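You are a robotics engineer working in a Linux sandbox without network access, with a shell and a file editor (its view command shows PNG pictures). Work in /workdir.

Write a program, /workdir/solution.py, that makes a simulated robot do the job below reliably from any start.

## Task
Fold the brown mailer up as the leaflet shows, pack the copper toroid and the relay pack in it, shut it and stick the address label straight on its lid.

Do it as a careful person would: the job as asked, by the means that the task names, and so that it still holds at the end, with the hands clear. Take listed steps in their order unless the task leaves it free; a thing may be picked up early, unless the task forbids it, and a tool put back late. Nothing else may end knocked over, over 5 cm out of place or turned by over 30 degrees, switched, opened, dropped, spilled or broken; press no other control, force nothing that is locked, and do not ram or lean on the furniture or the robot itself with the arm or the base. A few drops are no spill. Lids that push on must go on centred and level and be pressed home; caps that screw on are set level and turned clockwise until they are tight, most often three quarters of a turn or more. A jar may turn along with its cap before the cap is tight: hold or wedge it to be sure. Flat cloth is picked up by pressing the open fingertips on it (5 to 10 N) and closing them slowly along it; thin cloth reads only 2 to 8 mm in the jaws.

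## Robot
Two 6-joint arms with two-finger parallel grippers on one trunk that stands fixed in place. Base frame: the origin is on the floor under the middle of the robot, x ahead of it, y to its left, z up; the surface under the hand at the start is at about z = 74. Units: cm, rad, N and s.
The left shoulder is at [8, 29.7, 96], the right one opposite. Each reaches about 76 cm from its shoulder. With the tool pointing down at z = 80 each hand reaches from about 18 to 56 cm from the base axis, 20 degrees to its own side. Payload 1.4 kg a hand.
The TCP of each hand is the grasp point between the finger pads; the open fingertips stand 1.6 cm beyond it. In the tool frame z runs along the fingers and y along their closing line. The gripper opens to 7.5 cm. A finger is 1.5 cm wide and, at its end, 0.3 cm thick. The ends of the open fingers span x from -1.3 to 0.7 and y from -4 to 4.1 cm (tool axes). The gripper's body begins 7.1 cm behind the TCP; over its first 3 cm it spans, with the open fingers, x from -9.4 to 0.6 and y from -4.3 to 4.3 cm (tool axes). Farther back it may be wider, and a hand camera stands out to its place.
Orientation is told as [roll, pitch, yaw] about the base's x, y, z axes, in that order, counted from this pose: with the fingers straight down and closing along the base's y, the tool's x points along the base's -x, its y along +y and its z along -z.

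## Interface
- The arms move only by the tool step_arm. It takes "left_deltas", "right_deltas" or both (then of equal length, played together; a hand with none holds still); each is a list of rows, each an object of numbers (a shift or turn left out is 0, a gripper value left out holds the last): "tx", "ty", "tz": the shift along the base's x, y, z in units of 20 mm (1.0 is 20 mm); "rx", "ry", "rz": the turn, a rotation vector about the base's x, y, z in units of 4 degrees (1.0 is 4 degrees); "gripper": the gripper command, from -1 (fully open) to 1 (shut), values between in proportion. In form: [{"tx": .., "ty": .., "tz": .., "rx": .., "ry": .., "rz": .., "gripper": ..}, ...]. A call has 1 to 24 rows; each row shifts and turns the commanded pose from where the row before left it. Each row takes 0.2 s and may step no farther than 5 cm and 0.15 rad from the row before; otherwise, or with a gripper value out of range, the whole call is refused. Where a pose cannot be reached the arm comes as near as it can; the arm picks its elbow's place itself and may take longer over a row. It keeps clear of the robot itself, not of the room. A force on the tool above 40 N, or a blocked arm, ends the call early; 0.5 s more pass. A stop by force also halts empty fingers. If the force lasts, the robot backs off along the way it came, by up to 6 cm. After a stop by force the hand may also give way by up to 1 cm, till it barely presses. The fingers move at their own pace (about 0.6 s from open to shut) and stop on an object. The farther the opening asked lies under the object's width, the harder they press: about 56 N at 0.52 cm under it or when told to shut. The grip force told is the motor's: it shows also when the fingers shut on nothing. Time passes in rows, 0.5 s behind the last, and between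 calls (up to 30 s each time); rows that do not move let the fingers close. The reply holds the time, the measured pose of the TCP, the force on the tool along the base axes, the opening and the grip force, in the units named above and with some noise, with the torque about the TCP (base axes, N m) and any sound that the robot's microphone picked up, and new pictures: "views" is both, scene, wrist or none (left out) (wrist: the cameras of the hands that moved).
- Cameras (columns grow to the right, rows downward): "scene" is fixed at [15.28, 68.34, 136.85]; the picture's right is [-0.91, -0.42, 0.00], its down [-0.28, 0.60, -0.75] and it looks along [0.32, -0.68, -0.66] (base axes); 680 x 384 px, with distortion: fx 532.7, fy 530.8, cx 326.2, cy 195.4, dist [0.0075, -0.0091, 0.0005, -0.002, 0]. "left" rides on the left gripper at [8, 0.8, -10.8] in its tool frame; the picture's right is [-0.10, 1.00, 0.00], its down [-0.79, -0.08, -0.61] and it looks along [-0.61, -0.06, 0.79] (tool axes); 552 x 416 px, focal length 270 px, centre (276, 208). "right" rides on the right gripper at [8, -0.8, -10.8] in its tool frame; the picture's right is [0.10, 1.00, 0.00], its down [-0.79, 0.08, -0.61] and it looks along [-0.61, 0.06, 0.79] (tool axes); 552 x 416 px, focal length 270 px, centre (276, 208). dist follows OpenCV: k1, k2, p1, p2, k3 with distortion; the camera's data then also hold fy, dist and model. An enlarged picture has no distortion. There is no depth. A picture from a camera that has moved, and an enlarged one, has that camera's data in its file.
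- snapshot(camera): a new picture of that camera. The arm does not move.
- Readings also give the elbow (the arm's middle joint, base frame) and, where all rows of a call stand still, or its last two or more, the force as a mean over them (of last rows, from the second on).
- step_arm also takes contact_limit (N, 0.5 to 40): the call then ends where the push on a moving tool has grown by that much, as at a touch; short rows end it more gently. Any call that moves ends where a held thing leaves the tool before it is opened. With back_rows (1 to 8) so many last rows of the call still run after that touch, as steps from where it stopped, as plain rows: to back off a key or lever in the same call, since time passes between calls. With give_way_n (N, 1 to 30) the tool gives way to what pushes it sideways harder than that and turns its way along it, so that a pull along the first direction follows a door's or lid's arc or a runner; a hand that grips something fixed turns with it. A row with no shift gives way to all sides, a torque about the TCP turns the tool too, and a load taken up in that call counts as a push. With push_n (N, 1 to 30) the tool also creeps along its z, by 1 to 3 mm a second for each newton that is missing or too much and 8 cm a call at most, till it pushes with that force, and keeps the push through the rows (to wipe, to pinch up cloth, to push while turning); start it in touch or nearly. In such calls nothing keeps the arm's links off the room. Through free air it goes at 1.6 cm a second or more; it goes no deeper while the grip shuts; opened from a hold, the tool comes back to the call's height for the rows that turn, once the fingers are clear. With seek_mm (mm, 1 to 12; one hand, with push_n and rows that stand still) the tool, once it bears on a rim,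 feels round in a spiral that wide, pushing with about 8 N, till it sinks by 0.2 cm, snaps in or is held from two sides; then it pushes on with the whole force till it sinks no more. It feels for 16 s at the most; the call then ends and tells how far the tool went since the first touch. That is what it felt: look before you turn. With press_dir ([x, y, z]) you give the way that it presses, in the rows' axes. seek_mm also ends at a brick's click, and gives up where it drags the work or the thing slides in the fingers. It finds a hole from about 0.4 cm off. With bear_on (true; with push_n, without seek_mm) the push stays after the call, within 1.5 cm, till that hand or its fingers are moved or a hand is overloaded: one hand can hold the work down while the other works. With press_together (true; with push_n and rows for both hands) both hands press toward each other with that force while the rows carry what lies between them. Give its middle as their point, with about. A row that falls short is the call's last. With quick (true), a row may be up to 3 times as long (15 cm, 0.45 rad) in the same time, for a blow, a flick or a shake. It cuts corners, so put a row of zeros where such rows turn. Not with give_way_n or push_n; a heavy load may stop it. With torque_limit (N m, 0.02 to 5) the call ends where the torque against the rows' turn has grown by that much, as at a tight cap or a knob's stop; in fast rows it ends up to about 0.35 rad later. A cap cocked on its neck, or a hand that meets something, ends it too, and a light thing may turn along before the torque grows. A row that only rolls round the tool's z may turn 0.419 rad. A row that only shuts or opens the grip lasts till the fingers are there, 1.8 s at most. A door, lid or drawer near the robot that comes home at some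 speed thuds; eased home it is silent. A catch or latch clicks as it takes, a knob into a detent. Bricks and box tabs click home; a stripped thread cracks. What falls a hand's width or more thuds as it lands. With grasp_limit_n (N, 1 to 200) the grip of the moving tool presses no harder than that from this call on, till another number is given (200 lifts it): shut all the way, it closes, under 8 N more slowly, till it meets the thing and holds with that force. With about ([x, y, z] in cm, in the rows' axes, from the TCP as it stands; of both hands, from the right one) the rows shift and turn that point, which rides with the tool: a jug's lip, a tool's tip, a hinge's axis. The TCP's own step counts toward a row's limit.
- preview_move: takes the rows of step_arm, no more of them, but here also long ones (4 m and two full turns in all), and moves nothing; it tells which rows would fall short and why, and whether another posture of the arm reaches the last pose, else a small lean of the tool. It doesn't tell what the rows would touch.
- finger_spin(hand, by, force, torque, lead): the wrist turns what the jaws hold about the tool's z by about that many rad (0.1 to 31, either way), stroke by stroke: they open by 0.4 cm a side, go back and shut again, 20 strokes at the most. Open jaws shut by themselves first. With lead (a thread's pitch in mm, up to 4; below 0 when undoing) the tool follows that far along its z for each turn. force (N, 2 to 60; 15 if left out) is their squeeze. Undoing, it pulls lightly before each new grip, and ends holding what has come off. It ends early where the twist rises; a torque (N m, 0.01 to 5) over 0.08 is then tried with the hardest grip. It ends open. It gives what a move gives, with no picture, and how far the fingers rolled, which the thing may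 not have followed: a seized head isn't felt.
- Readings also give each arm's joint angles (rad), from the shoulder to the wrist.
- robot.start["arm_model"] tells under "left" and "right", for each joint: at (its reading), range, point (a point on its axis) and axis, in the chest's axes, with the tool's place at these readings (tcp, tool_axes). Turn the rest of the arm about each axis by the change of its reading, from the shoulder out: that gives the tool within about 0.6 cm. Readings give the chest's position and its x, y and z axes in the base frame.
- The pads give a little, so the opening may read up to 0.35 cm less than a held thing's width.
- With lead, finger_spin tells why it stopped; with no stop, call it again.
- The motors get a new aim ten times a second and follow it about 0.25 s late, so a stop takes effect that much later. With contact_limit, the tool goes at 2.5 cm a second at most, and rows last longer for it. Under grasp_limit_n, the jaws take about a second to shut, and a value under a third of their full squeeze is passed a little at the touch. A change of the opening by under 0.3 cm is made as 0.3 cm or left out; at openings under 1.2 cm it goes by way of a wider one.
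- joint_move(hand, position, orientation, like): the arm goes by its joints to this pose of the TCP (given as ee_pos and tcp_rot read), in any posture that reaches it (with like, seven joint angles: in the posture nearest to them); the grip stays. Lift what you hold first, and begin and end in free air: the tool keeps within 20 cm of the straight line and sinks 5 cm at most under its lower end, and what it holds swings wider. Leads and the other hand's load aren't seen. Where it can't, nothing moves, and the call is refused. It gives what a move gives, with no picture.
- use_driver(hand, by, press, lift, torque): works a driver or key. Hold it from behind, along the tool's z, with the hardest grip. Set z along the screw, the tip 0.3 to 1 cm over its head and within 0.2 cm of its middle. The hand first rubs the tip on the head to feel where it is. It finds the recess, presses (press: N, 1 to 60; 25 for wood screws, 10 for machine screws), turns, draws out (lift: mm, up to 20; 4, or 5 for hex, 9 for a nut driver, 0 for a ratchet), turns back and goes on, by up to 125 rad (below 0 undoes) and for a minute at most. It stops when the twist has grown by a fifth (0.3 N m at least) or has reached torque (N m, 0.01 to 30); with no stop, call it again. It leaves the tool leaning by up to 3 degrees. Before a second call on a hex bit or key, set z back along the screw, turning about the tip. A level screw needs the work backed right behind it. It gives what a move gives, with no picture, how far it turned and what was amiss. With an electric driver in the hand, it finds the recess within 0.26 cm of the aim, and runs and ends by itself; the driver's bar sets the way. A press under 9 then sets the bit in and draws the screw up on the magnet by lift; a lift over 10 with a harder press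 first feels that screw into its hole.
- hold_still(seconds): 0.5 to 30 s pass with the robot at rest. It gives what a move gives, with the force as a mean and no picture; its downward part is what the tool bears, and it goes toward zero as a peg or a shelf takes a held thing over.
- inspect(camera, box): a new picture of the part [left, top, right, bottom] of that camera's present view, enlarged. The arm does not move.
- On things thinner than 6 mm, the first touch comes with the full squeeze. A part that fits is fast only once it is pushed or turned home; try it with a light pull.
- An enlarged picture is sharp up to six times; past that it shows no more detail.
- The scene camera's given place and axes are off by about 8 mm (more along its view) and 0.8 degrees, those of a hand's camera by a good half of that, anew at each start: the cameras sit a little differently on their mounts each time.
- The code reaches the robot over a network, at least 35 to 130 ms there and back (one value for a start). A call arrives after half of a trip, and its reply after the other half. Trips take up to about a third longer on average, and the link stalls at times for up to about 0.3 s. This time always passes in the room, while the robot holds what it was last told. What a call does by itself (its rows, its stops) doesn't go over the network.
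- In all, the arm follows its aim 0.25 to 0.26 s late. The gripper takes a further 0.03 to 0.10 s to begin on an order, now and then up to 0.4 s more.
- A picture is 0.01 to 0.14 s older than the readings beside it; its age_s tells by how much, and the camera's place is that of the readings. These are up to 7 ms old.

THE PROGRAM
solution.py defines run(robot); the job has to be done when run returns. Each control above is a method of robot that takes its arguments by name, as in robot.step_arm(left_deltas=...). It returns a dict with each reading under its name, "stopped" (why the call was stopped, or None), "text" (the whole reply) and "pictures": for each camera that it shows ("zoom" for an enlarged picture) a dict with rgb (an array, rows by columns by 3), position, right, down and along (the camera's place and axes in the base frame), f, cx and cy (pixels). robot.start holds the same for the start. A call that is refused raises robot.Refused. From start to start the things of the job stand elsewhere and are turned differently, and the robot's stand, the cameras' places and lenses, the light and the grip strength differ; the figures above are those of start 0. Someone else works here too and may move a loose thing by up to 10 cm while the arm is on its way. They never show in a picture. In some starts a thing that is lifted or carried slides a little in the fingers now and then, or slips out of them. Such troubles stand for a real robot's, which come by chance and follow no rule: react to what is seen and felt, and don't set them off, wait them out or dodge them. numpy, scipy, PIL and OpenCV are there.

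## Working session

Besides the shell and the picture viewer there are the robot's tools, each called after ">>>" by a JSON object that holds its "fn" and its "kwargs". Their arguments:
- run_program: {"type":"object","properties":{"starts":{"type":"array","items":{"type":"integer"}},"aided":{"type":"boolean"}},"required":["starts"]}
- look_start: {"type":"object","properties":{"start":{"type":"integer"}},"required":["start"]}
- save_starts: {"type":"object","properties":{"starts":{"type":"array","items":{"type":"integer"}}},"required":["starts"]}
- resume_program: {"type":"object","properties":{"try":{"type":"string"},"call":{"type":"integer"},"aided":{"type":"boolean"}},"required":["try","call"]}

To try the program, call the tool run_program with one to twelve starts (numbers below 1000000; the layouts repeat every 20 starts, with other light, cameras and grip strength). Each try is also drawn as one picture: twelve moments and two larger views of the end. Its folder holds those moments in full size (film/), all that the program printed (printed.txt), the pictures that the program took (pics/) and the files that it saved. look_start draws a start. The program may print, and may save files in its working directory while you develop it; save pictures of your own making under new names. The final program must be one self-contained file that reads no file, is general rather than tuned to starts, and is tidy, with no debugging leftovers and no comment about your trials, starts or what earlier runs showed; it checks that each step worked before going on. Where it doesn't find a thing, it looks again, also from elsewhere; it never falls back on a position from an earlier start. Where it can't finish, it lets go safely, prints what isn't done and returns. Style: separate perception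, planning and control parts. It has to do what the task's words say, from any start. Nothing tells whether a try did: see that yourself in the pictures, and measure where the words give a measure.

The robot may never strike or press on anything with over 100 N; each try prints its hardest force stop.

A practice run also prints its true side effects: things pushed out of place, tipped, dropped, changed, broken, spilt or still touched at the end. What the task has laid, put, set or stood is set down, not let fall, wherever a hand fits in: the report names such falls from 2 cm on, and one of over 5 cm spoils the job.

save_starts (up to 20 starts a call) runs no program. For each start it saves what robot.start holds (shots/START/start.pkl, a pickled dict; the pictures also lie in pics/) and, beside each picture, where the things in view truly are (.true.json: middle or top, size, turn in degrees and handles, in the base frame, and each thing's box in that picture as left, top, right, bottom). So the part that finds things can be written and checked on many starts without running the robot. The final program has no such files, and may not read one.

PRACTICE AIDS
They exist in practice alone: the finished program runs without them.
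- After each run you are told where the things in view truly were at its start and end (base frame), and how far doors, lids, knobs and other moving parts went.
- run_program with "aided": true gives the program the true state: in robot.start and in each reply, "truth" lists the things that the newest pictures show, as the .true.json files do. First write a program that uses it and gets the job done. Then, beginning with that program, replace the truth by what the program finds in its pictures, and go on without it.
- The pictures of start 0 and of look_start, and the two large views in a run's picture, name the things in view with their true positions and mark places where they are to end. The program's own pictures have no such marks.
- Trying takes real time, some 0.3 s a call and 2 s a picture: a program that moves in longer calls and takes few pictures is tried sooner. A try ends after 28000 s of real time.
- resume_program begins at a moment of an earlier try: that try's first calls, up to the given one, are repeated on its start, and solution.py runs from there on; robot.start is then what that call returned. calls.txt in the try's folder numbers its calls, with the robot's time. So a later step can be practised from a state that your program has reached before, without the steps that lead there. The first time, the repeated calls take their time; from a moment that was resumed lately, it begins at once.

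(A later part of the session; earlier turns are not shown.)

```bash
cd /workdir && cat src/37_places.py src/38_things.py
```

```text
# ---------------------------------------------------------------- planning: where the mailer should lie

BEST_PLACE = level(37.5, 0, rad(-92))


def fitting(room, frame, ways, angles, name):
    """The first of these ways to work on a panel for which there is room with the mailer in this frame, or None."""
    card = standing_card(frame, [angles], family(name))
    return next((way for way in ways if way.fits(room, frame, card)), None)


def mailer_room(room, frames, angles):
    """For each frame, how far the mailer stays from the things around it, from the robot, and from toppling off the table."""
    shape = mailer_points(angles)
    shape = shape[np.unique(np.rint(shape / 2.2), axis=0, return_index=True)[1]]
    shape = np.vstack([shape[::3], Model(np.eye(4), angles).points[::3]])
    gaps = []
    for part in np.array_split(np.asarray(frames), len(frames) // 1000 + 1):
        points = shape @ np.swapaxes(part[:, :3, :3], 1, 2) + part[:, None, :3, 3]
        limits = [thing.distance(points) for thing in room.things.values()] + [points[..., 0] - 10.5]
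        limits.append(np.where(shape[:, 2] > 1.2, room.BEAM.distance(points), np.inf))
        gaps.append(np.minimum(np.min(limits, (0, 2)), part[:, 0, 3] + 3.5 * part[:, 0, 1] - room.things["table"].edge - 5))
    return np.concatenate(gaps)


def awkwardness(frame, wanted):
    shift = np.abs(frame[:2, 3] - wanted[:2, 3])
    return shift @ [1, 0.12] + 0.3 * deg(abs(wrap(yaw_of(frame) - yaw_of(wanted))))


def best_frame(room, wanted, angles, suits):
    """The frame nearest to the wanted one in which the mailer has room and which suits the next job, also if it is
    missed a little."""
    frames = sorted((level(wanted[0, 3] + x, y, yaw_of(wanted) + rad(turn)) for x in np.arange(-9, 7.6, 1.5)
                     for y in wanted[1, 3] + np.arange(-21, 22, 3) for turn in (0, -4, 4, -9, 9, -16, 16, -25, 25, -35, 35)),
                    key=lambda frame: awkwardness(frame, wanted))
    front = 11.5 if angles["front"] < rad(55) else 6
    frames = [frame for frame, spare in zip(frames, mailer_room(room, frames, angles))
              if spare > 0.7 and min(apply(frame, vec(u, -front, 0))[0] for u in (-4, 4)) > room.things["table"].edge]
    fallback = None
    for frame in frames[:160]:
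        if suits(frame):
            if all(suits(frame @ level(0, 0.6 * way, rad(2 * way), 0)) for way in (-1, 1)):
                return frame
            fallback = frame if fallback is None else fallback
    if fallback is None:
        raise Trouble("there is no place to work on the mailer")
    return fallback


def frames_between(start, goal):
    count = max(1, math.ceil(max(np.array(gap(start, goal)) / [1.2, rad(4)])))
    return [blend(start, goal, share) for share in np.linspace(0, 1, count + 1)]


def plan_slide(room, start, goal, angles):
    """Frames, closely spaced, through which the mailer can slide from one to another."""
    direct = frames_between(start, goal)
    spare = mailer_room(room, direct, angles)
    if spare.min() > min(spare[0], spare[-1], 1.5) - 0.25:
        return direct
    axes = np.arange(16, 54, 1.5), np.arange(-26, 27, 2.0), rad(np.arange(0, 360, 10))
    states = np.stack(np.meshgrid(*axes, indexing="ij"), -1)
    index = np.arange(states.size // 3).reshape(states.shape[:3])
    frames = np.array([level(*state) for state in states.reshape(-1, 3)])
    toll = 1 + 12 * np.maximum(0, 2 - mailer_room(room, frames, angles)) ** 2
    toll[np.r_[index[[0, -1]].ravel(), index[:, [0, -1]].ravel()]] = 1e6
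    links = [(index.ravel(), np.roll(index, step, (0, 1, 2)).ravel(), np.linalg.norm(np.multiply(step, [1.5, 2, 2.6])))
             for step in itertools.product((-1, 0, 1), repeat=3) if any(step)]
    first, second, costs = (np.concatenate(parts) for parts in zip(*[(a, b, length * (toll[a] + toll[b])) for a, b, length in links]))
    nearest = lambda frame: np.argmin(np.linalg.norm(frames[:, :2] - frame[:2], axis=(1, 2)) + 1e-5 * toll
                                      + 20 * np.linalg.norm(frames[:, :2, 0] - frame[:2, 0], axis=1))
    before = dijkstra(csr_matrix((costs, (first, second))), indices=nearest(goal), return_predecessors=True)[1]
    nodes = [nearest(start)]
    while before[nodes[-1]] >= 0:
        nodes.append(before[nodes[-1]])
    corners = [start] + list(frames[nodes[1:-1]]) + [goal]
    spare, path, here = mailer_room(room, corners, angles), [start], 0
    while here < len(corners) - 1:
        there = next((k for k in range(len(corners) - 1, here + 1, -1)
                      if mailer_room(room, frames_between(corners[here], corners[k]), angles).min()
                      > min(spare[here:k + 1].min(), 1.5) - 0.25), here + 1)
        path, here = path + frames_between(corners[here], corners[there])[1:], there
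    return path


class Slide:
    """Slides the mailer along as much of a path as one hand can, with its open fingertips pressed on the card."""

    PRESS = 11.0

    def __init__(self, room, path, angles):
        shut = angles["lid"] > rad(80)
        spots = [(0, 0)] if shut else [(0, 0), (0, 3.5), (0, 7.3), (0, 14.5), (-5, 0), (5, 0), (-11.5, 0), (11.5, 0), (0, -6)]
        lying = lambda tips: all(abs(v) < 3.8 if shut else lies_flat((u, v), angles) for u, v, _ in tips)
        tips = vec(0, 4.2, TIP) * vec(1, 1, 1, 1, -1, 1).reshape(2, 3)
        holds = [placed(aimed(Z + side * math.tan(rad(lean)), side), vec(*spot, CARD + HEIGHT * shut), (0.3 * (lean > 0), 0, TIP))
                 for spot in spots for side in map(heading, rad(np.arange(0, 360, 30))) for lean in (0, 10)]
        holds = np.array([hold for hold in holds if lying(apply(hold, tips))])
        tools = np.array(path)[None] @ holds[:, None]
        card = standing_card(path[0], [angles], PANEL_NAMES if shut else ())
        best = (0, None, None, 0)
        for hand in HANDS:
            postures = room.postures(hand, tools, OPEN)
            spare = np.minimum(room.leeway(hand, postures), tools[..., 0, 3] - room.things["table"].edge - 4.5)
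            spare[:, 0] = np.minimum(spare[:, 0], room.leeway(hand, room.postures(hand, raised(tools[:, 0], 4), OPEN), card))
            spare[:, 1:][np.abs(np.diff(postures.q, axis=1)).max(-1) > 1] = 0
            spare = np.minimum.accumulate(spare, 1)
            reached = np.sum(spare > 1.2, 1)
            merit = (reached + 0.4 * np.minimum(spare[np.arange(len(holds)), reached - 1], 3)
                     - 0.05 * np.linalg.norm(holds[:, :2, 3] - [0, 2], axis=1) + 0.5 * (holds[:, 2, 2] < -0.999)) * (reached > 1)
            best = max(best, (merit.max(), hand, holds[merit.argmax()], reached[merit.argmax()]), key=lambda choice: choice[0])
        _, self.hand, self.hold, reached = best
        if self.hand is None:
            raise Trouble("no room to slide the mailer")
        self.path = path[:reached]


def vantage(room, hand, target, bearings, elevations, distances, card):
    """The first pose with room for the hand from which its camera sees a point clear of the fingers."""
    lens = vec(8, 0, -10.8)
    tools = [placed(aimed(side * math.cos(rad(up + 16)) + Z * math.sin(rad(up + 16)), side),
                    target + distance * (side * math.cos(rad(up)) + Z * math.sin(rad(up))), lens)
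             for side in map(heading, bearings) for distance in distances for up in elevations]
    spare = room.leeway(hand, room.postures(hand, tools, OPEN), card)
    return tools[np.argmax(np.minimum(spare, 1.5))]


def vantages(room, box, angles):
    """Poses from which both hands see the whole mailer."""
    points = apply(box, mailer_points(angles))
    middle = (points.min(0) + points.max(0)) / 2 * [1, 1, 0] + Z * (TABLE_Z + 4)
    for turn in (0, 15, 30):
        tools = {hand: vantage(room, hand, middle, -side * rad(np.array([125, 110, 140, 95, 75]) - turn), (42, 36, 48), (38, 34), points)
                 for hand, side in SIDES.items()}
        left, right = (room.postures(hand, tools[hand]) for hand in HANDS)
        if clearance(left.centres, right.centres, left.radii) > ARM_GAP + 2:
            return tools
    return {hand: rest_pose(hand, 100) for hand in HANDS}


def survey_poses():
    """Poses of both hands that between them show the whole table."""
    for x, y, z, turn, lean in ((25, 27, 101, -20, 0), (25, 27, 101, 22, 0), (38, 24, 99, -5, 28)):
        yield {hand: pose((x, -side * y, z), rot(Z * rad(-side * turn)) @ rot(-Y * rad(lean)) @ TOOL_DOWN) for hand, side in SIDES.items()}


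def calibration_poses(room, hand, middle):
    """Varied poses from which a hand sees the flat blank."""
    side = SIDES[hand]
    tools = [pose(middle + [x, side * y, z], rot(Z * rad(side * turn)) @ rot(Y * rad(pitch)) @ rot(X * rad(side * roll)) @ TOOL_DOWN)
             for x, y, z, turn, pitch, roll in ((5, -10, 14, 0, 0, 0), (3, -4, 10, 50, -25, 0), (0, 0, 10, -20, -25, 20),
                                                (0, -4, 9, 30, 0, -25), (3, -9, 8, 80, -10, 0), (3, 0, 8, 0, -20, 0))]
    return [tool for tool, spare in zip(tools, room.leeway(hand, room.postures(hand, tools, OPEN))) if spare > 1]
# ---------------------------------------------------------------- planning: moving the items and the label

FINGERTIP = vec(0, 0, TIP)


def glide(room, hand, start, end):
    """Tool poses up to the last of two, with the fingertips on a straight line and the wrist turning within its range."""
    (first, last), tips = room.postures(hand, [start, end]).q, [apply(tool, FINGERTIP) for tool in (start, end)]
    count = math.ceil(max(np.linalg.norm(tips[1] - tips[0]) / 1.8, np.abs(last - first).max() / 0.08, 1))
    return [placed(room.kinematics[hand].chain(first + share * (last - first))[0][:3, :3], tips[0] + share * (tips[1] - tips[0]),
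                   FINGERTIP) for share in np.arange(1, count) / count] + [end]


class Transfer:
    """Takes an item by its sides and sets it down elsewhere. In its frames x points to the camera's side."""

    LOW, HIGH = 2.6, 7.3  # heights at which it passes over the other item, and over the mailer's walls

    def __init__(self, hand, item, frame, turn, lean):
        self.hand, self.item, self.turn = hand, item, level(0, 0, rad(turn), 0)
        self.width = 2 * item.half[int(turn % 180 == 0)]
        axes = aimed(Z + X * math.tan(rad(lean)), X)
        centred = placed(axes, np.zeros(3), (-0.15, 0, TIP - 0.6))
        self.grip = raised(centred, 0.2 - apply(centred, tip_corner(axes, -Z))[2])
        self.aim(frame)

    def aim(self, frame):
        self.taking = frame @ self.turn @ self.grip
        self.approach = self.taking @ pose(-7.5 * Z)

    def can_take(self, room, card):
        return room.allows(self.hand, [Step(tool, OPEN) for tool in (self.approach, blend(self.approach, self.taking, 0.5), self.taking)], card)

    def can_bring(self, room, card, target, gate=None):
        """Whether it can be set down in a frame, passing high over a gate if one is given; plans the way."""
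        self.setting, height = target @ self.grip, self.LOW if gate is None else self.HIGH
        self.leaving = self.setting @ pose(-Z * (height + 1))
        if not room.allows(self.hand, [Step(tool, self.width + 0.9) for tool in (self.setting, self.leaving)], card):
            return False
        corners = [raised(self.taking, self.LOW), raised(self.setting, height)]
        if gate is not None:
            over = pose(gate - target[:3, 3]) @ self.setting
            corners[1:1] = [raised(over, self.LOW), raised(over, height)]
        self.way = corners[:1] + [tool for a, b in zip(corners, corners[1:]) for tool in glide(room, self.hand, a, b)]
        hull = np.vstack([apply(tool @ inv(self.turn @ self.grip), self.item.hull) for tool in self.way])
        if min(thing.distance(hull).min() for thing in room.things.values()) < 0.4 or (len(card) and cKDTree(card).query(hull)[0].min() < 1):
            return False
        return room.allows(self.hand, [Step(tool, self.width) for tool in self.way[::2] + [raised(self.setting, height / 2)]], card)

    @property
    def result(self):
        """The item's pose afterwards."""
        frame = self.setting @ inv(self.turn @ self.grip)
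        return level(*frame[:2, 3], 0 if self.item.round else yaw_of(frame))


def takings(room, item, frame, card, leans, turns=()):
    """The ways to take an item that there is room for, the preferred ones first."""
    for hand in HANDS:
        toward = room.kinematics[hand].points[0] - frame[:3, 3]
        facing = lambda turn: abs(wrap(yaw_of(frame) + rad(turn) - math.atan2(toward[1], toward[0])))
        for group in ([range(0, 360, 30)] if item.round else [(0, 180), turns]):
            for lean in leans:
                ways = (Transfer(hand, item, frame, turn, lean) for turn in sorted(group, key=facing)[:5])
                yield from (way for way in ways if way.can_take(room, card))


PACKED_AT = {RELAY: -3.1, TOROID: 3.4}


def plan_packing(room, item, frame, box, angles):
    """A transfer of an item into the open mailer, or None."""
    card, room = standing_card(box, [angles]), room.without(item.name)
    for way in takings(room, item, frame, card, (14, 24, 33)):
        side = SIDES[way.hand]
        for back, lean in ((0.1, 5), (0, 9), (-0.2, 12)):
            target = box @ pose((PACKED_AT[item], back, CARD + 2.2 * math.sin(rad(lean))), rot(X * rad(lean)) @ rot(Z * math.pi * (side < 0)))
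            if way.can_bring(room, card, target, apply(box, vec(16.5 * side, -1.5, CARD))):
                return way
    return None


def parking_spots(room, near, kept_clear):
    """Free spots on the left of the table that lie apart from some points, the better ones first."""
    spots = np.array([(x, y, TABLE_Z) for x in np.arange(max(room.things["table"].edge + 6, 26), 53, 3) for y in np.arange(24, 47, 2.75)])
    spots = spots[np.min([thing.distance(spots) for thing in room.things.values()], 0) > 6.5]
    apart = cKDTree(kept_clear).query(spots)[0]
    cost = -3 * np.minimum(apart, 12) + 0.1 * np.linalg.norm(spots - near, axis=1) + 0.3 * np.linalg.norm(spots[:, :2] - [36, 36], axis=1)
    return spots[np.argsort(cost)]


def plan_parking(room, item, frame, card, kept_clear):
    """A transfer of an item to a spot that is out of the way and easy to reach, or None."""
    room = room.without(item.name)
    spots = parking_spots(room, frame[:3, 3], kept_clear)[:8]
    for way in itertools.islice(takings(room, item, frame, card, (8, 20, 32, 42, 52), (90, 270)), 12):
        for spot in spots:
            for bearing in (180, 150, 210, 120, 240) if way.width < 5 else (110, 250, 90, 270):
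                if way.can_bring(room, card, level(*spot[:2], rad(bearing))):
                    return way
    return None


LABEL_PLACE = pose((1.2, 0.15, HEIGHT + CARD))  # on the shut lid


class Peel:
    """Takes the label by its free edge. Poses are in the label's frame."""

    OPENING = 2.6

    def __init__(self, hand, camera, slant, pitch):
        self.hand, self.axes = hand, rot(X * rad(-pitch)) @ rot(Z * rad(slant)) @ aimed(-Y, camera * X)
        self.grip = self.tool(0, -1.75, 0)
        self.approach = self.grip @ pose(-3.2 * Z)
        self.viewing = raised(self.grip @ pose(-6.5 * Z), 1.5)
        self.loosening = [self.tool(camera * along, -1.75, 0.2) for along in (0.6, 1.2, 1.8, 2.4, 2.4, 1.6, 0.8, 0, -0.8, -1.6, -1.6, -0.8, 0)]
        self.lifting = [self.tool(0, -1.75 - back, up) for back, up in ((0.2, 0.6), (0.6, 1.4), (1.3, 2.4), (3, 3.4), (5, 4))]
        self.leaving = [self.tool(0, -1.75 - back, 0.55 + 0.3 * back, 3) for back in np.arange(0, 4.1, 0.3)] + [self.tool(0, -7, 4, 3)]

    def tool(self, along, inward, up, dip=0):
        return placed(rot(X * rad(-dip)) @ self.axes, vec(along, inward, up), FINGERTIP)

    def can_take(self, room, label):
        tools = [self.viewing, self.approach, self.grip, self.loosening[3], self.loosening[-3], self.lifting[-1]]
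        return room.allows(self.hand, [Step(label @ tool, self.OPENING) for tool in tools], None)

    def can_lay(self, room, box, angles):
        """Whether both hands have room at the lid; chooses the pose of the one that presses the label on."""
        stroke = [Step(LABEL_PLACE @ tool, 1.0) for tool in (raised(self.grip, 3), self.grip, self.leaving[0], self.leaving[-1])]
        if not room.allows(self.hand, [step.within(box) for step in stroke], None):
            return False
        holder = OTHER[self.hand]
        spot = apply(LABEL_PLACE, vec(2.3 * SIDES[holder], 1.2, 0))[:2]
        self.hold = choose_hold(room, holder, box, lid_presses(holder, box, spot, 13), stroke, [angles])
        return self.hold is not None


def peels():
    return [Peel("right", camera, slant, pitch) for pitch in (25, 35, 45) for slant in (0, 22, -22, 45, -45) for camera in (1, -1)]
```

```bash
cd /workdir && cat src/20_belief.py src/22_tracking.py
```

```text
# ---------------------------------------------------------------- perception: cameras and estimation


class Picture:
    """An undistorted picture with its pinhole model and the pose that the robot reads for it."""

    def __init__(self, data, source):
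        self.source = source
        self.f, self.centre = data["f"], vec(data["cx"] - 0.5, data["cy"] - 0.5)
        self.rgb = np.ascontiguousarray(data["rgb"])
        if np.any(data.get("dist", 0)):
            matrix = lambda fy: np.array([[self.f, 0, self.centre[0]], [0, fy, self.centre[1]], [0, 0, 1]])
            self.rgb = cv2.undistort(self.rgb, matrix(data["fy"]), np.array(data["dist"]), None, matrix(self.f))
        axes = np.array([data["right"], data["down"], data["along"]]).T
        self.read = pose(data["position"], Rotation.from_matrix(axes).as_matrix())
        self.pose = self.read
        self.size = vec(*self.rgb.shape[1::-1])
        self.smooth = cv2.GaussianBlur(self.rgb.astype(np.float32), (0, 0), 0.7) + 4
        self.warmth = 1 - self.smooth[..., 2] / self.smooth[..., 0]

    def colours(self):
        return Colours(self)

    def project(self, points):
        local = apply(inv(self.pose), points)
        return local[..., :2] / np.maximum(local[..., 2:], 1e-3) * self.f + self.centre

    def rays(self, pixels):
        flat = (np.asarray(pixels, float) - self.centre) / self.f
        return np.concatenate([flat, np.ones_like(flat[..., :1])], -1) @ self.pose[:3, :3].T

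    def on_level(self, pixels, height):
        """Where the rays of these pixels meet a level plane."""
        rays = self.rays(pixels)
        return self.pose[:3, 3] + rays * (height - self.pose[2, 3]) / rays[..., 2:]

    def gradients(self, points, normals):
        """How the pixel of each point moves along its normal as the point moves in the room."""
        local = apply(inv(self.pose), points)
        along = -np.sum(normals * local[:, :2], 1) / local[:, 2]
        return (np.c_[normals, along] * self.f / local[:, 2:]) @ self.pose[:3, :3].T


def disc(radius):
    return cv2.getStructuringElement(cv2.MORPH_ELLIPSE, (2 * int(round(radius)) + 1,) * 2)


class Colours:
    """Masks of a picture's colours, judged against the pale table."""

    def __init__(self, picture):
        rgb = picture.smooth
        bright = rgb.max(2)
        pale = (picture.warmth < 0.3) & (bright > 0.6 * np.percentile(bright, 95))
        ground = np.median(rgb[pale], 0) if pale.mean() > 0.02 else np.percentile(bright, 95) * vec(1, 0.95, 0.87)
        red, green, blue = np.moveaxis(rgb / ground, -1, 0)
        self.light = green
        self.dark = np.maximum(red, blue) < 0.42
        self.hidden = cv2.dilate(np.uint8((bright < 85) & (blue > 0.66 * red)), np.ones((5, 5)))
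        self.pale = (np.abs(np.log(blue / red)) < 0.2) & (green > 0.55)
        self.card = (blue < 0.75 * red) & (red < 1.4 * green) & (red > green) & (red > 0.45)
        self.brown = (blue < 0.66 * red) & (red < 1.6 * green)
        self.copper = (red > 1.55 * green) & (blue < 0.8 * green + 0.04) & (red > 0.25)
        self.purple = (red > 1.12 * green + 0.03) & (blue > 1.1 * green + 0.03)


def sample(image, pixels, border=0.0):
    pixels = pixels.astype(np.float32)
    return cv2.remap(image, pixels[..., 0], pixels[..., 1], cv2.INTER_LINEAR, borderValue=[border] * 3)


def twisted(t, twist):
    """A pose shifted, and turned about its own origin, along the base's axes."""
    return pose(t[:3, 3] + twist[:3], rot(twist[3:]) @ t[:3, :3])


def gravity_torques(tool, points, axes):
    """Rough torque (N m) that the links' weight puts on each joint."""
    centres = [points[0], (points[1] + points[2]) / 2, (points[2] + points[3]) / 2, points[4], points[5],
               apply(tool, [-4.4, 0, -10])]
    weights = vec(0, 1.4, 1.0, 0.45, 0.4, 0.7) * 0.0981
    return vec(*[np.cross(weights[j:] @ (np.array(centres[j:]) - points[j]), -Z) @ axes[j] for j in range(6)])


def error_basis(kinematics, q, drive):
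    """Twists of the true tool against the read one, a column for each unknown of unit variance:
    joint offsets, the tool's seat, sag, play (drive: each joint's last direction) and the arm's footing."""
    tool, points, axes = kinematics.chain(q)
    joints = np.vstack([np.cross(axes, tool[:3, 3] - points).T, axes.T]) * rad(1)
    seat = np.kron(np.diag([0.4, rad(1.5)]), tool[:3, :3])
    sag = joints * gravity_torques(tool, points, axes) * vec(0, 0.1, 0.1, 1, 1, 0)
    shift = np.eye(6, 3) * 0.3
    lean = np.vstack([np.cross(np.eye(3), tool[:3, 3] - points[0]).T, np.eye(3)]) * rad(0.6)
    return np.hstack([joints * 1.5, seat, sag[:, 1:5], joints * drive * 0.15, shift, lean])


class Belief:
    """Gaussian estimate of both arms' errors, the scene camera's error and the mailer's state."""

    SIZES = {"left": 28, "right": 28, "left jitter": 6, "right jitter": 6, "scene": 6, "box": 6,
             "hinges": len(HINGES)}
    JITTER = np.r_[[0.06] * 3, [rad(0.17)] * 3]

    def __init__(self):
        ends = np.cumsum(list(self.SIZES.values()))
        self.part = {name: np.arange(end - size, end) for (name, size), end in zip(self.SIZES.items(), ends)}
        self.mean = np.zeros(ends[-1])
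        self.cov = np.eye(ends[-1])
        self.reset("scene", 0, np.r_[[0.9] * 3, [rad(0.8)] * 3])
        self.reset("hinges", 0, 2e-3)
        for hand in HANDS:
            self.hand_moved(hand)

    def reset(self, part, mean, sigma):
        index = self.part[part] if isinstance(part, str) else np.atleast_1d(part)
        self.mean[index] = mean
        self.cov[index, :] = self.cov[:, index] = 0
        self.cov[index, index] = np.square(sigma)

    def loosen(self, part, sigma):
        index = self.part[part] if isinstance(part, str) else np.atleast_1d(part)
        self.cov[index, index] += np.square(sigma)

    def hand_moved(self, hand):
        self.reset(hand + " jitter", 0, self.JITTER)

    def hinge(self, name):
        return self.part["hinges"][HINGES.index(name)]

    def put(self, frame, shift, turn):
        """Takes the mailer to lie on the table in this frame, within so many cm and degrees."""
        self.reset("box", np.r_[frame[:2, 3], TABLE_Z, 0, 0, yaw_of(frame)], [shift, shift, 0.02, 1e-3, 1e-3, rad(turn)])

    def expect(self, name, angle, sigma):
        self.reset(self.hinge(name), rad(angle), rad(sigma))

    @property
    def box(self):
        state = self.mean[self.part["box"]]
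        return pose(state[:3], rot(np.r_[state[3:5], 0]) @ rot(Z * state[5]))

    @property
    def angles(self):
        return dict(zip(HINGES, self.mean[self.part["hinges"]]))

    def arm_error(self, hand, basis):
        return basis @ self.mean[self.part[hand]] + self.mean[self.part[hand + " jitter"]]

    def place_camera(self, picture):
        """Sets the picture's true pose; returns its twist's Jacobian and the point that it turns about."""
        jacobian = np.zeros((6, len(self.mean)))
        if picture.source == "scene":
            picture.pose = twisted(picture.read, self.mean[self.part["scene"]])
            jacobian[:, self.part["scene"]] = np.eye(6)
            return jacobian, picture.pose[:3, 3]
        tool = twisted(picture.tool, self.arm_error(picture.source, picture.basis))
        picture.pose = tool @ picture.mount
        jacobian[:, self.part[picture.source]] = picture.basis
        jacobian[:, self.part[picture.source + " jitter"]] = np.eye(6)
        return jacobian, tool[:3, 3]

    def copy(self):
        other = Belief()
        other.mean, other.cov = self.mean.copy(), self.cov.copy()
        return other


def find_fingertips(picture, mount):
    """The camera's mount, shifted so that the open fingertips lie where the picture shows them."""
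    corners = np.array([[0.55, s * 3.87, TIP - 0.02] for s in (-1, 1)])
    picture.pose = mount
    bright = picture.smooth.max(2)
    found = []
    for pixel in picture.project(corners):
        radius = 0.085 * picture.f
        left, top = np.maximum(pixel - radius, 0).astype(int)
        patch = bright[top:int(pixel[1] + radius), left:int(pixel[0] + radius)]
        level = (np.percentile(patch, 3) + np.percentile(patch, 60)) / 2
        _, labels = cv2.connectedComponents((patch < level).astype(np.uint8))
        counts = np.bincount(labels[-1])[1:]
        if not counts.any():
            return None
        rows, columns = np.nonzero(labels == 1 + np.argmax(counts))
        end = rows < rows.min() + 0.005 * picture.f
        found.append(vec(left + columns[end].mean(), top + rows.min() - 0.5))

    def misses(shift):
        picture.pose = pose(shift) @ mount
        return np.r_[(picture.project(corners) - found).ravel(), shift]

    fit = least_squares(misses, np.zeros(3))
    return pose(fit.x) @ mount if np.linalg.norm(fit.x) < 1.5 and np.abs(fit.fun[:4]).max() < 0.015 * picture.f else None
# ---------------------------------------------------------------- perception: the mailer's edges


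class Outline:
    """Points along the edges of the mailer's panels."""

    def __init__(self, spacing=0.4):
        points, outward, panel = [], [], []
        for index, (_, _, _, corners) in enumerate(PANELS.values()):
            for a, b in zip(corners, np.roll(corners, -1, 0)):
                count = max(1, int(np.linalg.norm(b - a) / spacing))
                points += [a + (b - a) * (i + 0.5) / count for i in range(count)]
                outward += [np.cross(unit(b - a), Z)] * count
                panel += [index] * count
        self.points, self.outward, self.panel = np.array(points), np.array(outward), np.array(panel)
        self.carries = np.array([[name in family(hinge) for hinge in HINGES] for name in PANEL_NAMES])


OUTLINE = Outline()


class Model:
    """The mailer at a pose and a set of hinge angles."""

    def __init__(self, box, angles):
        local = panel_poses(angles)
        self.poses = np.array([box @ local[name] for name in PANEL_NAMES])
        own = self.poses[OUTLINE.panel]
        self.points = np.einsum("nij,nj->ni", own[:, :3, :3], OUTLINE.points) + own[:, :3, 3]
        self.outward, self.faces = np.einsum("nij,nj->ni", own[:, :3, :3], OUTLINE.outward), own[:, :3, 2]

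    def first_hit(self, eye, rays):
        """For each ray, the depth at which it first meets a panel (inf for none), and that panel's normal."""
        nearest, normals = np.full(len(rays), np.inf), np.zeros_like(rays)
        for t, (_, _, _, corners) in zip(self.poses, PANELS.values()):
            start, way = (eye - t[:3, 3]) @ t[:3, :3], rays @ t[:3, :3]
            depth = (CARD / 2 - start[2]) / np.where(np.abs(way[:, 2]) < 1e-9, 1e-9, way[:, 2])
            spots = (start + depth[:, None] * way)[:, :2]
            near = np.flatnonzero((depth > 0) & (depth < nearest)
                                  & np.all((spots > corners.min(0)[:2]) & (spots < corners.max(0)[:2]), 1))
            hit = near[inside_polygon(corners, spots[near])] if len(near) else near
            nearest[hit], normals[hit] = depth[hit], t[:3, 2]
        return nearest, normals

    def jacobian(self, belief, chosen, gradients):
        """Rows for residuals with these gradients at some outline points, over the mailer's part of the state."""
        points = self.points[chosen]
        rows = np.zeros((len(points), len(belief.mean)))
        rows[:, belief.part["box"]] = np.c_[gradients, np.cross(points - self.poses[0, :3, 3], gradients)]
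        for j, name in enumerate(HINGES):
            _, pivot, axis, _ = PANELS[name]
            t = self.poses[j + 1]
            lever = np.cross(points - apply(t, pivot), gradients) @ (t[:3, :3] @ axis)
            rows[:, belief.hinge(name)] = lever * OUTLINE.carries[OUTLINE.panel[chosen], j]
        return rows


class Edges:
    """The outline points that a picture should show as an edge, with their pixels and outward normals there."""

    def __init__(self, picture, model, among=slice(None)):
        self.picture, self.model, eye = picture, model, picture.pose[:3, 3]
        chosen = np.arange(len(model.points))[among]
        depth = apply(inv(picture.pose), model.points[chosen])[:, 2]
        pixels = picture.project(model.points[chosen])
        chosen, depth, pixels = (a[(depth > 3) & np.all((pixels > 3) & (pixels < picture.size - 4), 1)] for a in (chosen, depth, pixels))
        points, outward, faces = model.points[chosen], model.outward[chosen], model.faces[chosen]
        tangents = picture.project(points + 0.05 * np.cross(faces, outward)) - pixels
        normals = tangents[:, ::-1] * [1, -1] / (np.linalg.norm(tangents, axis=1, keepdims=True) + 1e-9)
        normals *= np.sign(np.sum(normals * (picture.project(points + 0.05 * outward) - pixels), 1))[:, None]
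        scale = picture.f / depth
        probes = pixels + normals * scale[:, None] * vec(0, 0.1, 0.5)[:, None, None]
        hits, behind = model.first_hit(eye, picture.rays(probes.reshape(-1, 2)))
        hits, behind = hits.reshape(3, -1), behind.reshape(3, -1, 3)
        skyline = np.isinf(hits[1:]).all(0)
        stands_out = (hits[1] > depth + 1) | (np.abs(np.sum(behind[2] * faces, 1)) < 0.85)
        keep = skyline | ((hits[0] > depth - 0.3) & (hits[2] > depth - 1) & np.isfinite(hits[2]) & stands_out)
        self.chosen, self.pixels, self.normals, self.scale, self.skyline = (a[keep] for a in (chosen, pixels, normals, scale, skyline))

    def across(self, image, offsets, border=0.0):
        """An image's values at these offsets (pixels) along each normal."""
        if not len(self.chosen):
            return np.zeros((0, np.shape(offsets)[-1]))
        return sample(image.astype(np.float32), self.pixels[:, None] + self.normals[:, None] * offsets[..., None], border)

    def strengths(self, reach):
        """Offsets, and at each how clear an edge the picture has there (1 is barely clear), where it is not hidden."""
        picture, offsets = self.picture, np.arange(-reach - 2, reach + 2.1, 0.5)
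        warmth, light = self.across(picture.warmth, offsets, np.nan), self.across(np.log(picture.colours.light), offsets, np.nan)
        hidden = self.across(picture.colours.hidden, offsets, 1.0) > 0
        cooler = np.nan_to_num(warmth[:, :-4] - warmth[:, 4:]) * (warmth[:, 4:] < 0.3) / 0.07
        shaded = np.nan_to_num(np.abs(light[:, :-4] - light[:, 4:])) * (np.minimum(warmth[:, :-4], warmth[:, 4:]) > 0.36) / 0.12
        clear = ~(hidden[:, :-4] | hidden[:, 4:])
        return offsets[2:-2], np.where(self.skyline[:, None], cooler, np.minimum(shaded, 5)) * clear, clear[:, clear.shape[1] // 2]

    def matches(self, reach):
        """For the points with a clear edge within reach: their places in these arrays, and that edge's offset."""
        offsets, strengths, seen = self.strengths(reach)
        rows = np.arange(len(strengths))
        best = np.clip(np.argmax(strengths * np.exp(-0.5 * (offsets / reach) ** 2), 1), 2, len(offsets) - 3)
        near = np.maximum(np.stack([strengths[rows, best + k] for k in range(-2, 3)], 1), 0)
        good = np.flatnonzero((strengths[rows, best] > 1) & seen & (self.skyline | (reach <= 12)))
        return good, (offsets[best] + 0.5 * (near @ np.arange(-2, 3)) / (near.sum(1) + 1e-9))[good]

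    def support(self):
        """Evidence for the edges being where they are drawn, less that of the table showing inside them."""
        offsets, strengths, seen = self.strengths(3)
        found = np.clip(strengths * np.exp(-0.5 * (offsets / 3) ** 2) / 1.5, 0, 1).max(1, initial=0)
        bare = self.across(self.picture.colours.pale, -0.3 * self.scale[:, None])[:, 0] * self.skyline
        beyond = self.across(self.picture.colours.pale, 0.4 * self.scale[:, None])[:, 0]
        return np.sum((found - np.where(self.skyline & (beyond == 0), 0.1, 0.35) - bare) * seen)

    def contradictions(self, table):
        """How many probes beside the silhouette show table for card or card for table, and how many tell either."""
        colours, sides = self.picture.colours, self.scale[:, None] * [-0.6, 1.2]
        pale, brown = self.across(colours.pale, sides) > 0.5, self.across(colours.brown, sides) > 0.5
        outside = np.isinf(self.model.first_hit(self.picture.pose[:3, 3], self.picture.rays(self.pixels + self.normals * sides[:, 1:]))[0])
        inside = np.isfinite(self.model.first_hit(self.picture.pose[:3, 3], self.picture.rays(self.pixels + self.normals * sides[:, :1]))[0])
        ground = self.picture.on_level(self.pixels + self.normals * sides[:, 1:], TABLE_Z)
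        telling = (inside & outside & self.skyline & table.shows_bare(ground) & (self.picture.rays(self.pixels)[:, 2] < 0) & (pale | brown).all(1))
        return vec(np.sum(telling & (pale[:, 0] | brown[:, 1])), np.sum(telling))


def fit_mailer(belief, pictures, reaches=(20, 12, 8, 5, 3, 3)):
    """Updates the belief from these pictures; returns the number of edge points that agree."""
    prior, precision = belief.mean.copy(), np.linalg.inv(belief.cov)
    for reach in reaches:
        model, rows, misses, trust = Model(belief.box, belief.angles), [], [], []
        for picture in pictures:
            camera, pivot = belief.place_camera(picture)
            edges = Edges(picture, model)
            good, offsets = edges.matches(reach)
            chosen = edges.chosen[good]
            gradients = picture.gradients(model.points[chosen], edges.normals[good])
            rows.append(model.jacobian(belief, chosen, gradients)
                        - np.c_[gradients, np.cross(model.points[chosen] - pivot, gradients)] @ camera)
            misses.append(offsets)
            trust.append(np.where(edges.skyline[good], 1, 0.15) * min(1.0, (14 / np.median(np.r_[edges.scale, 1])) ** 2))
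        rows, misses, trust = np.vstack(rows), np.concatenate(misses), np.concatenate(trust)
        step, sigma = np.zeros_like(prior), max(reach / 4, 0.8)
        for width in (reach / 2, reach / 4, reach / 5, reach / 5):
            weights = trust / (1 + ((misses - rows @ step) / width) ** 2) / sigma ** 2
            information = precision + rows.T @ (rows * weights[:, None])
            step = np.linalg.solve(information, rows.T @ (weights * misses) + precision @ (prior - belief.mean))
        belief.mean = belief.mean + step
    belief.cov = np.linalg.inv(information)
    for picture in pictures:
        belief.place_camera(picture)
    return int(np.sum(np.abs(misses - rows @ step) < 1))


def search_hinge(belief, pictures, name):
    """Sets a hinge's angle to the one that these pictures bear out best, with a slight liking for the expected one."""
    expected, carried = belief.angles[name], OUTLINE.carries[OUTLINE.panel, HINGES.index(name)]

    def score(angle):
        model = Model(belief.box, {**belief.angles, name: angle})
        return sum(Edges(picture, model, carried).support() for picture in pictures) - 4 * min(1.0, abs(angle - expected) / rad(30))

    step = 2 if len(family(name)) > 2 else 3
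    belief.expect(name, deg(max(rad(np.arange(-6, 132, step)), key=score)), 3)


def relocate(belief, pictures, span=13.0):
    """Moves the mailer to where the pictures show card within its silhouette and table around it, if that is elsewhere."""
    box, model = belief.box, Model(belief.box, belief.angles)
    shifts = np.arange(-span, span + 0.1, 1.0)
    frames = np.array([box @ level(x, y, yaw, 0) for yaw in rad(np.arange(-45, 46, 5)) for x in shifts for y in shifts] + [box])
    scores = np.zeros(len(frames))
    for picture in pictures:
        edges = Edges(picture, model)
        evidence = np.float32(picture.colours.brown * 1.0 - picture.colours.pale)
        pixels, normals, scale = (a[edges.skyline][::3] for a in (edges.pixels, edges.normals, edges.scale))
        for beyond in (-0.8, 0.8, 2.0) if len(pixels) else ():
            points = picture.pose[:3, 3] + picture.rays(pixels + normals * beyond * scale[:, None]) * (picture.f / scale)[:, None]
            moved = apply(inv(box), points) @ np.swapaxes(frames[:, :3, :3], 1, 2) + frames[:, None, :3, 3]
            scores += sample(evidence, picture.project(moved)).sum(1) * (1 if beyond < 0 else -0.5)
    best = frames[np.argmax(scores)]
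    if scores[-1] < 0.8 * scores.max():
        belief.put(best, 1.0, 4)


def out_of_place(belief, pictures, table):
    """Whether these pictures contradict the mailer's believed silhouette."""
    model = Model(belief.box, belief.angles)
    against, telling = sum(Edges(picture, model).contradictions(table) for picture in pictures)
    return against > 8 + 0.3 * telling
```

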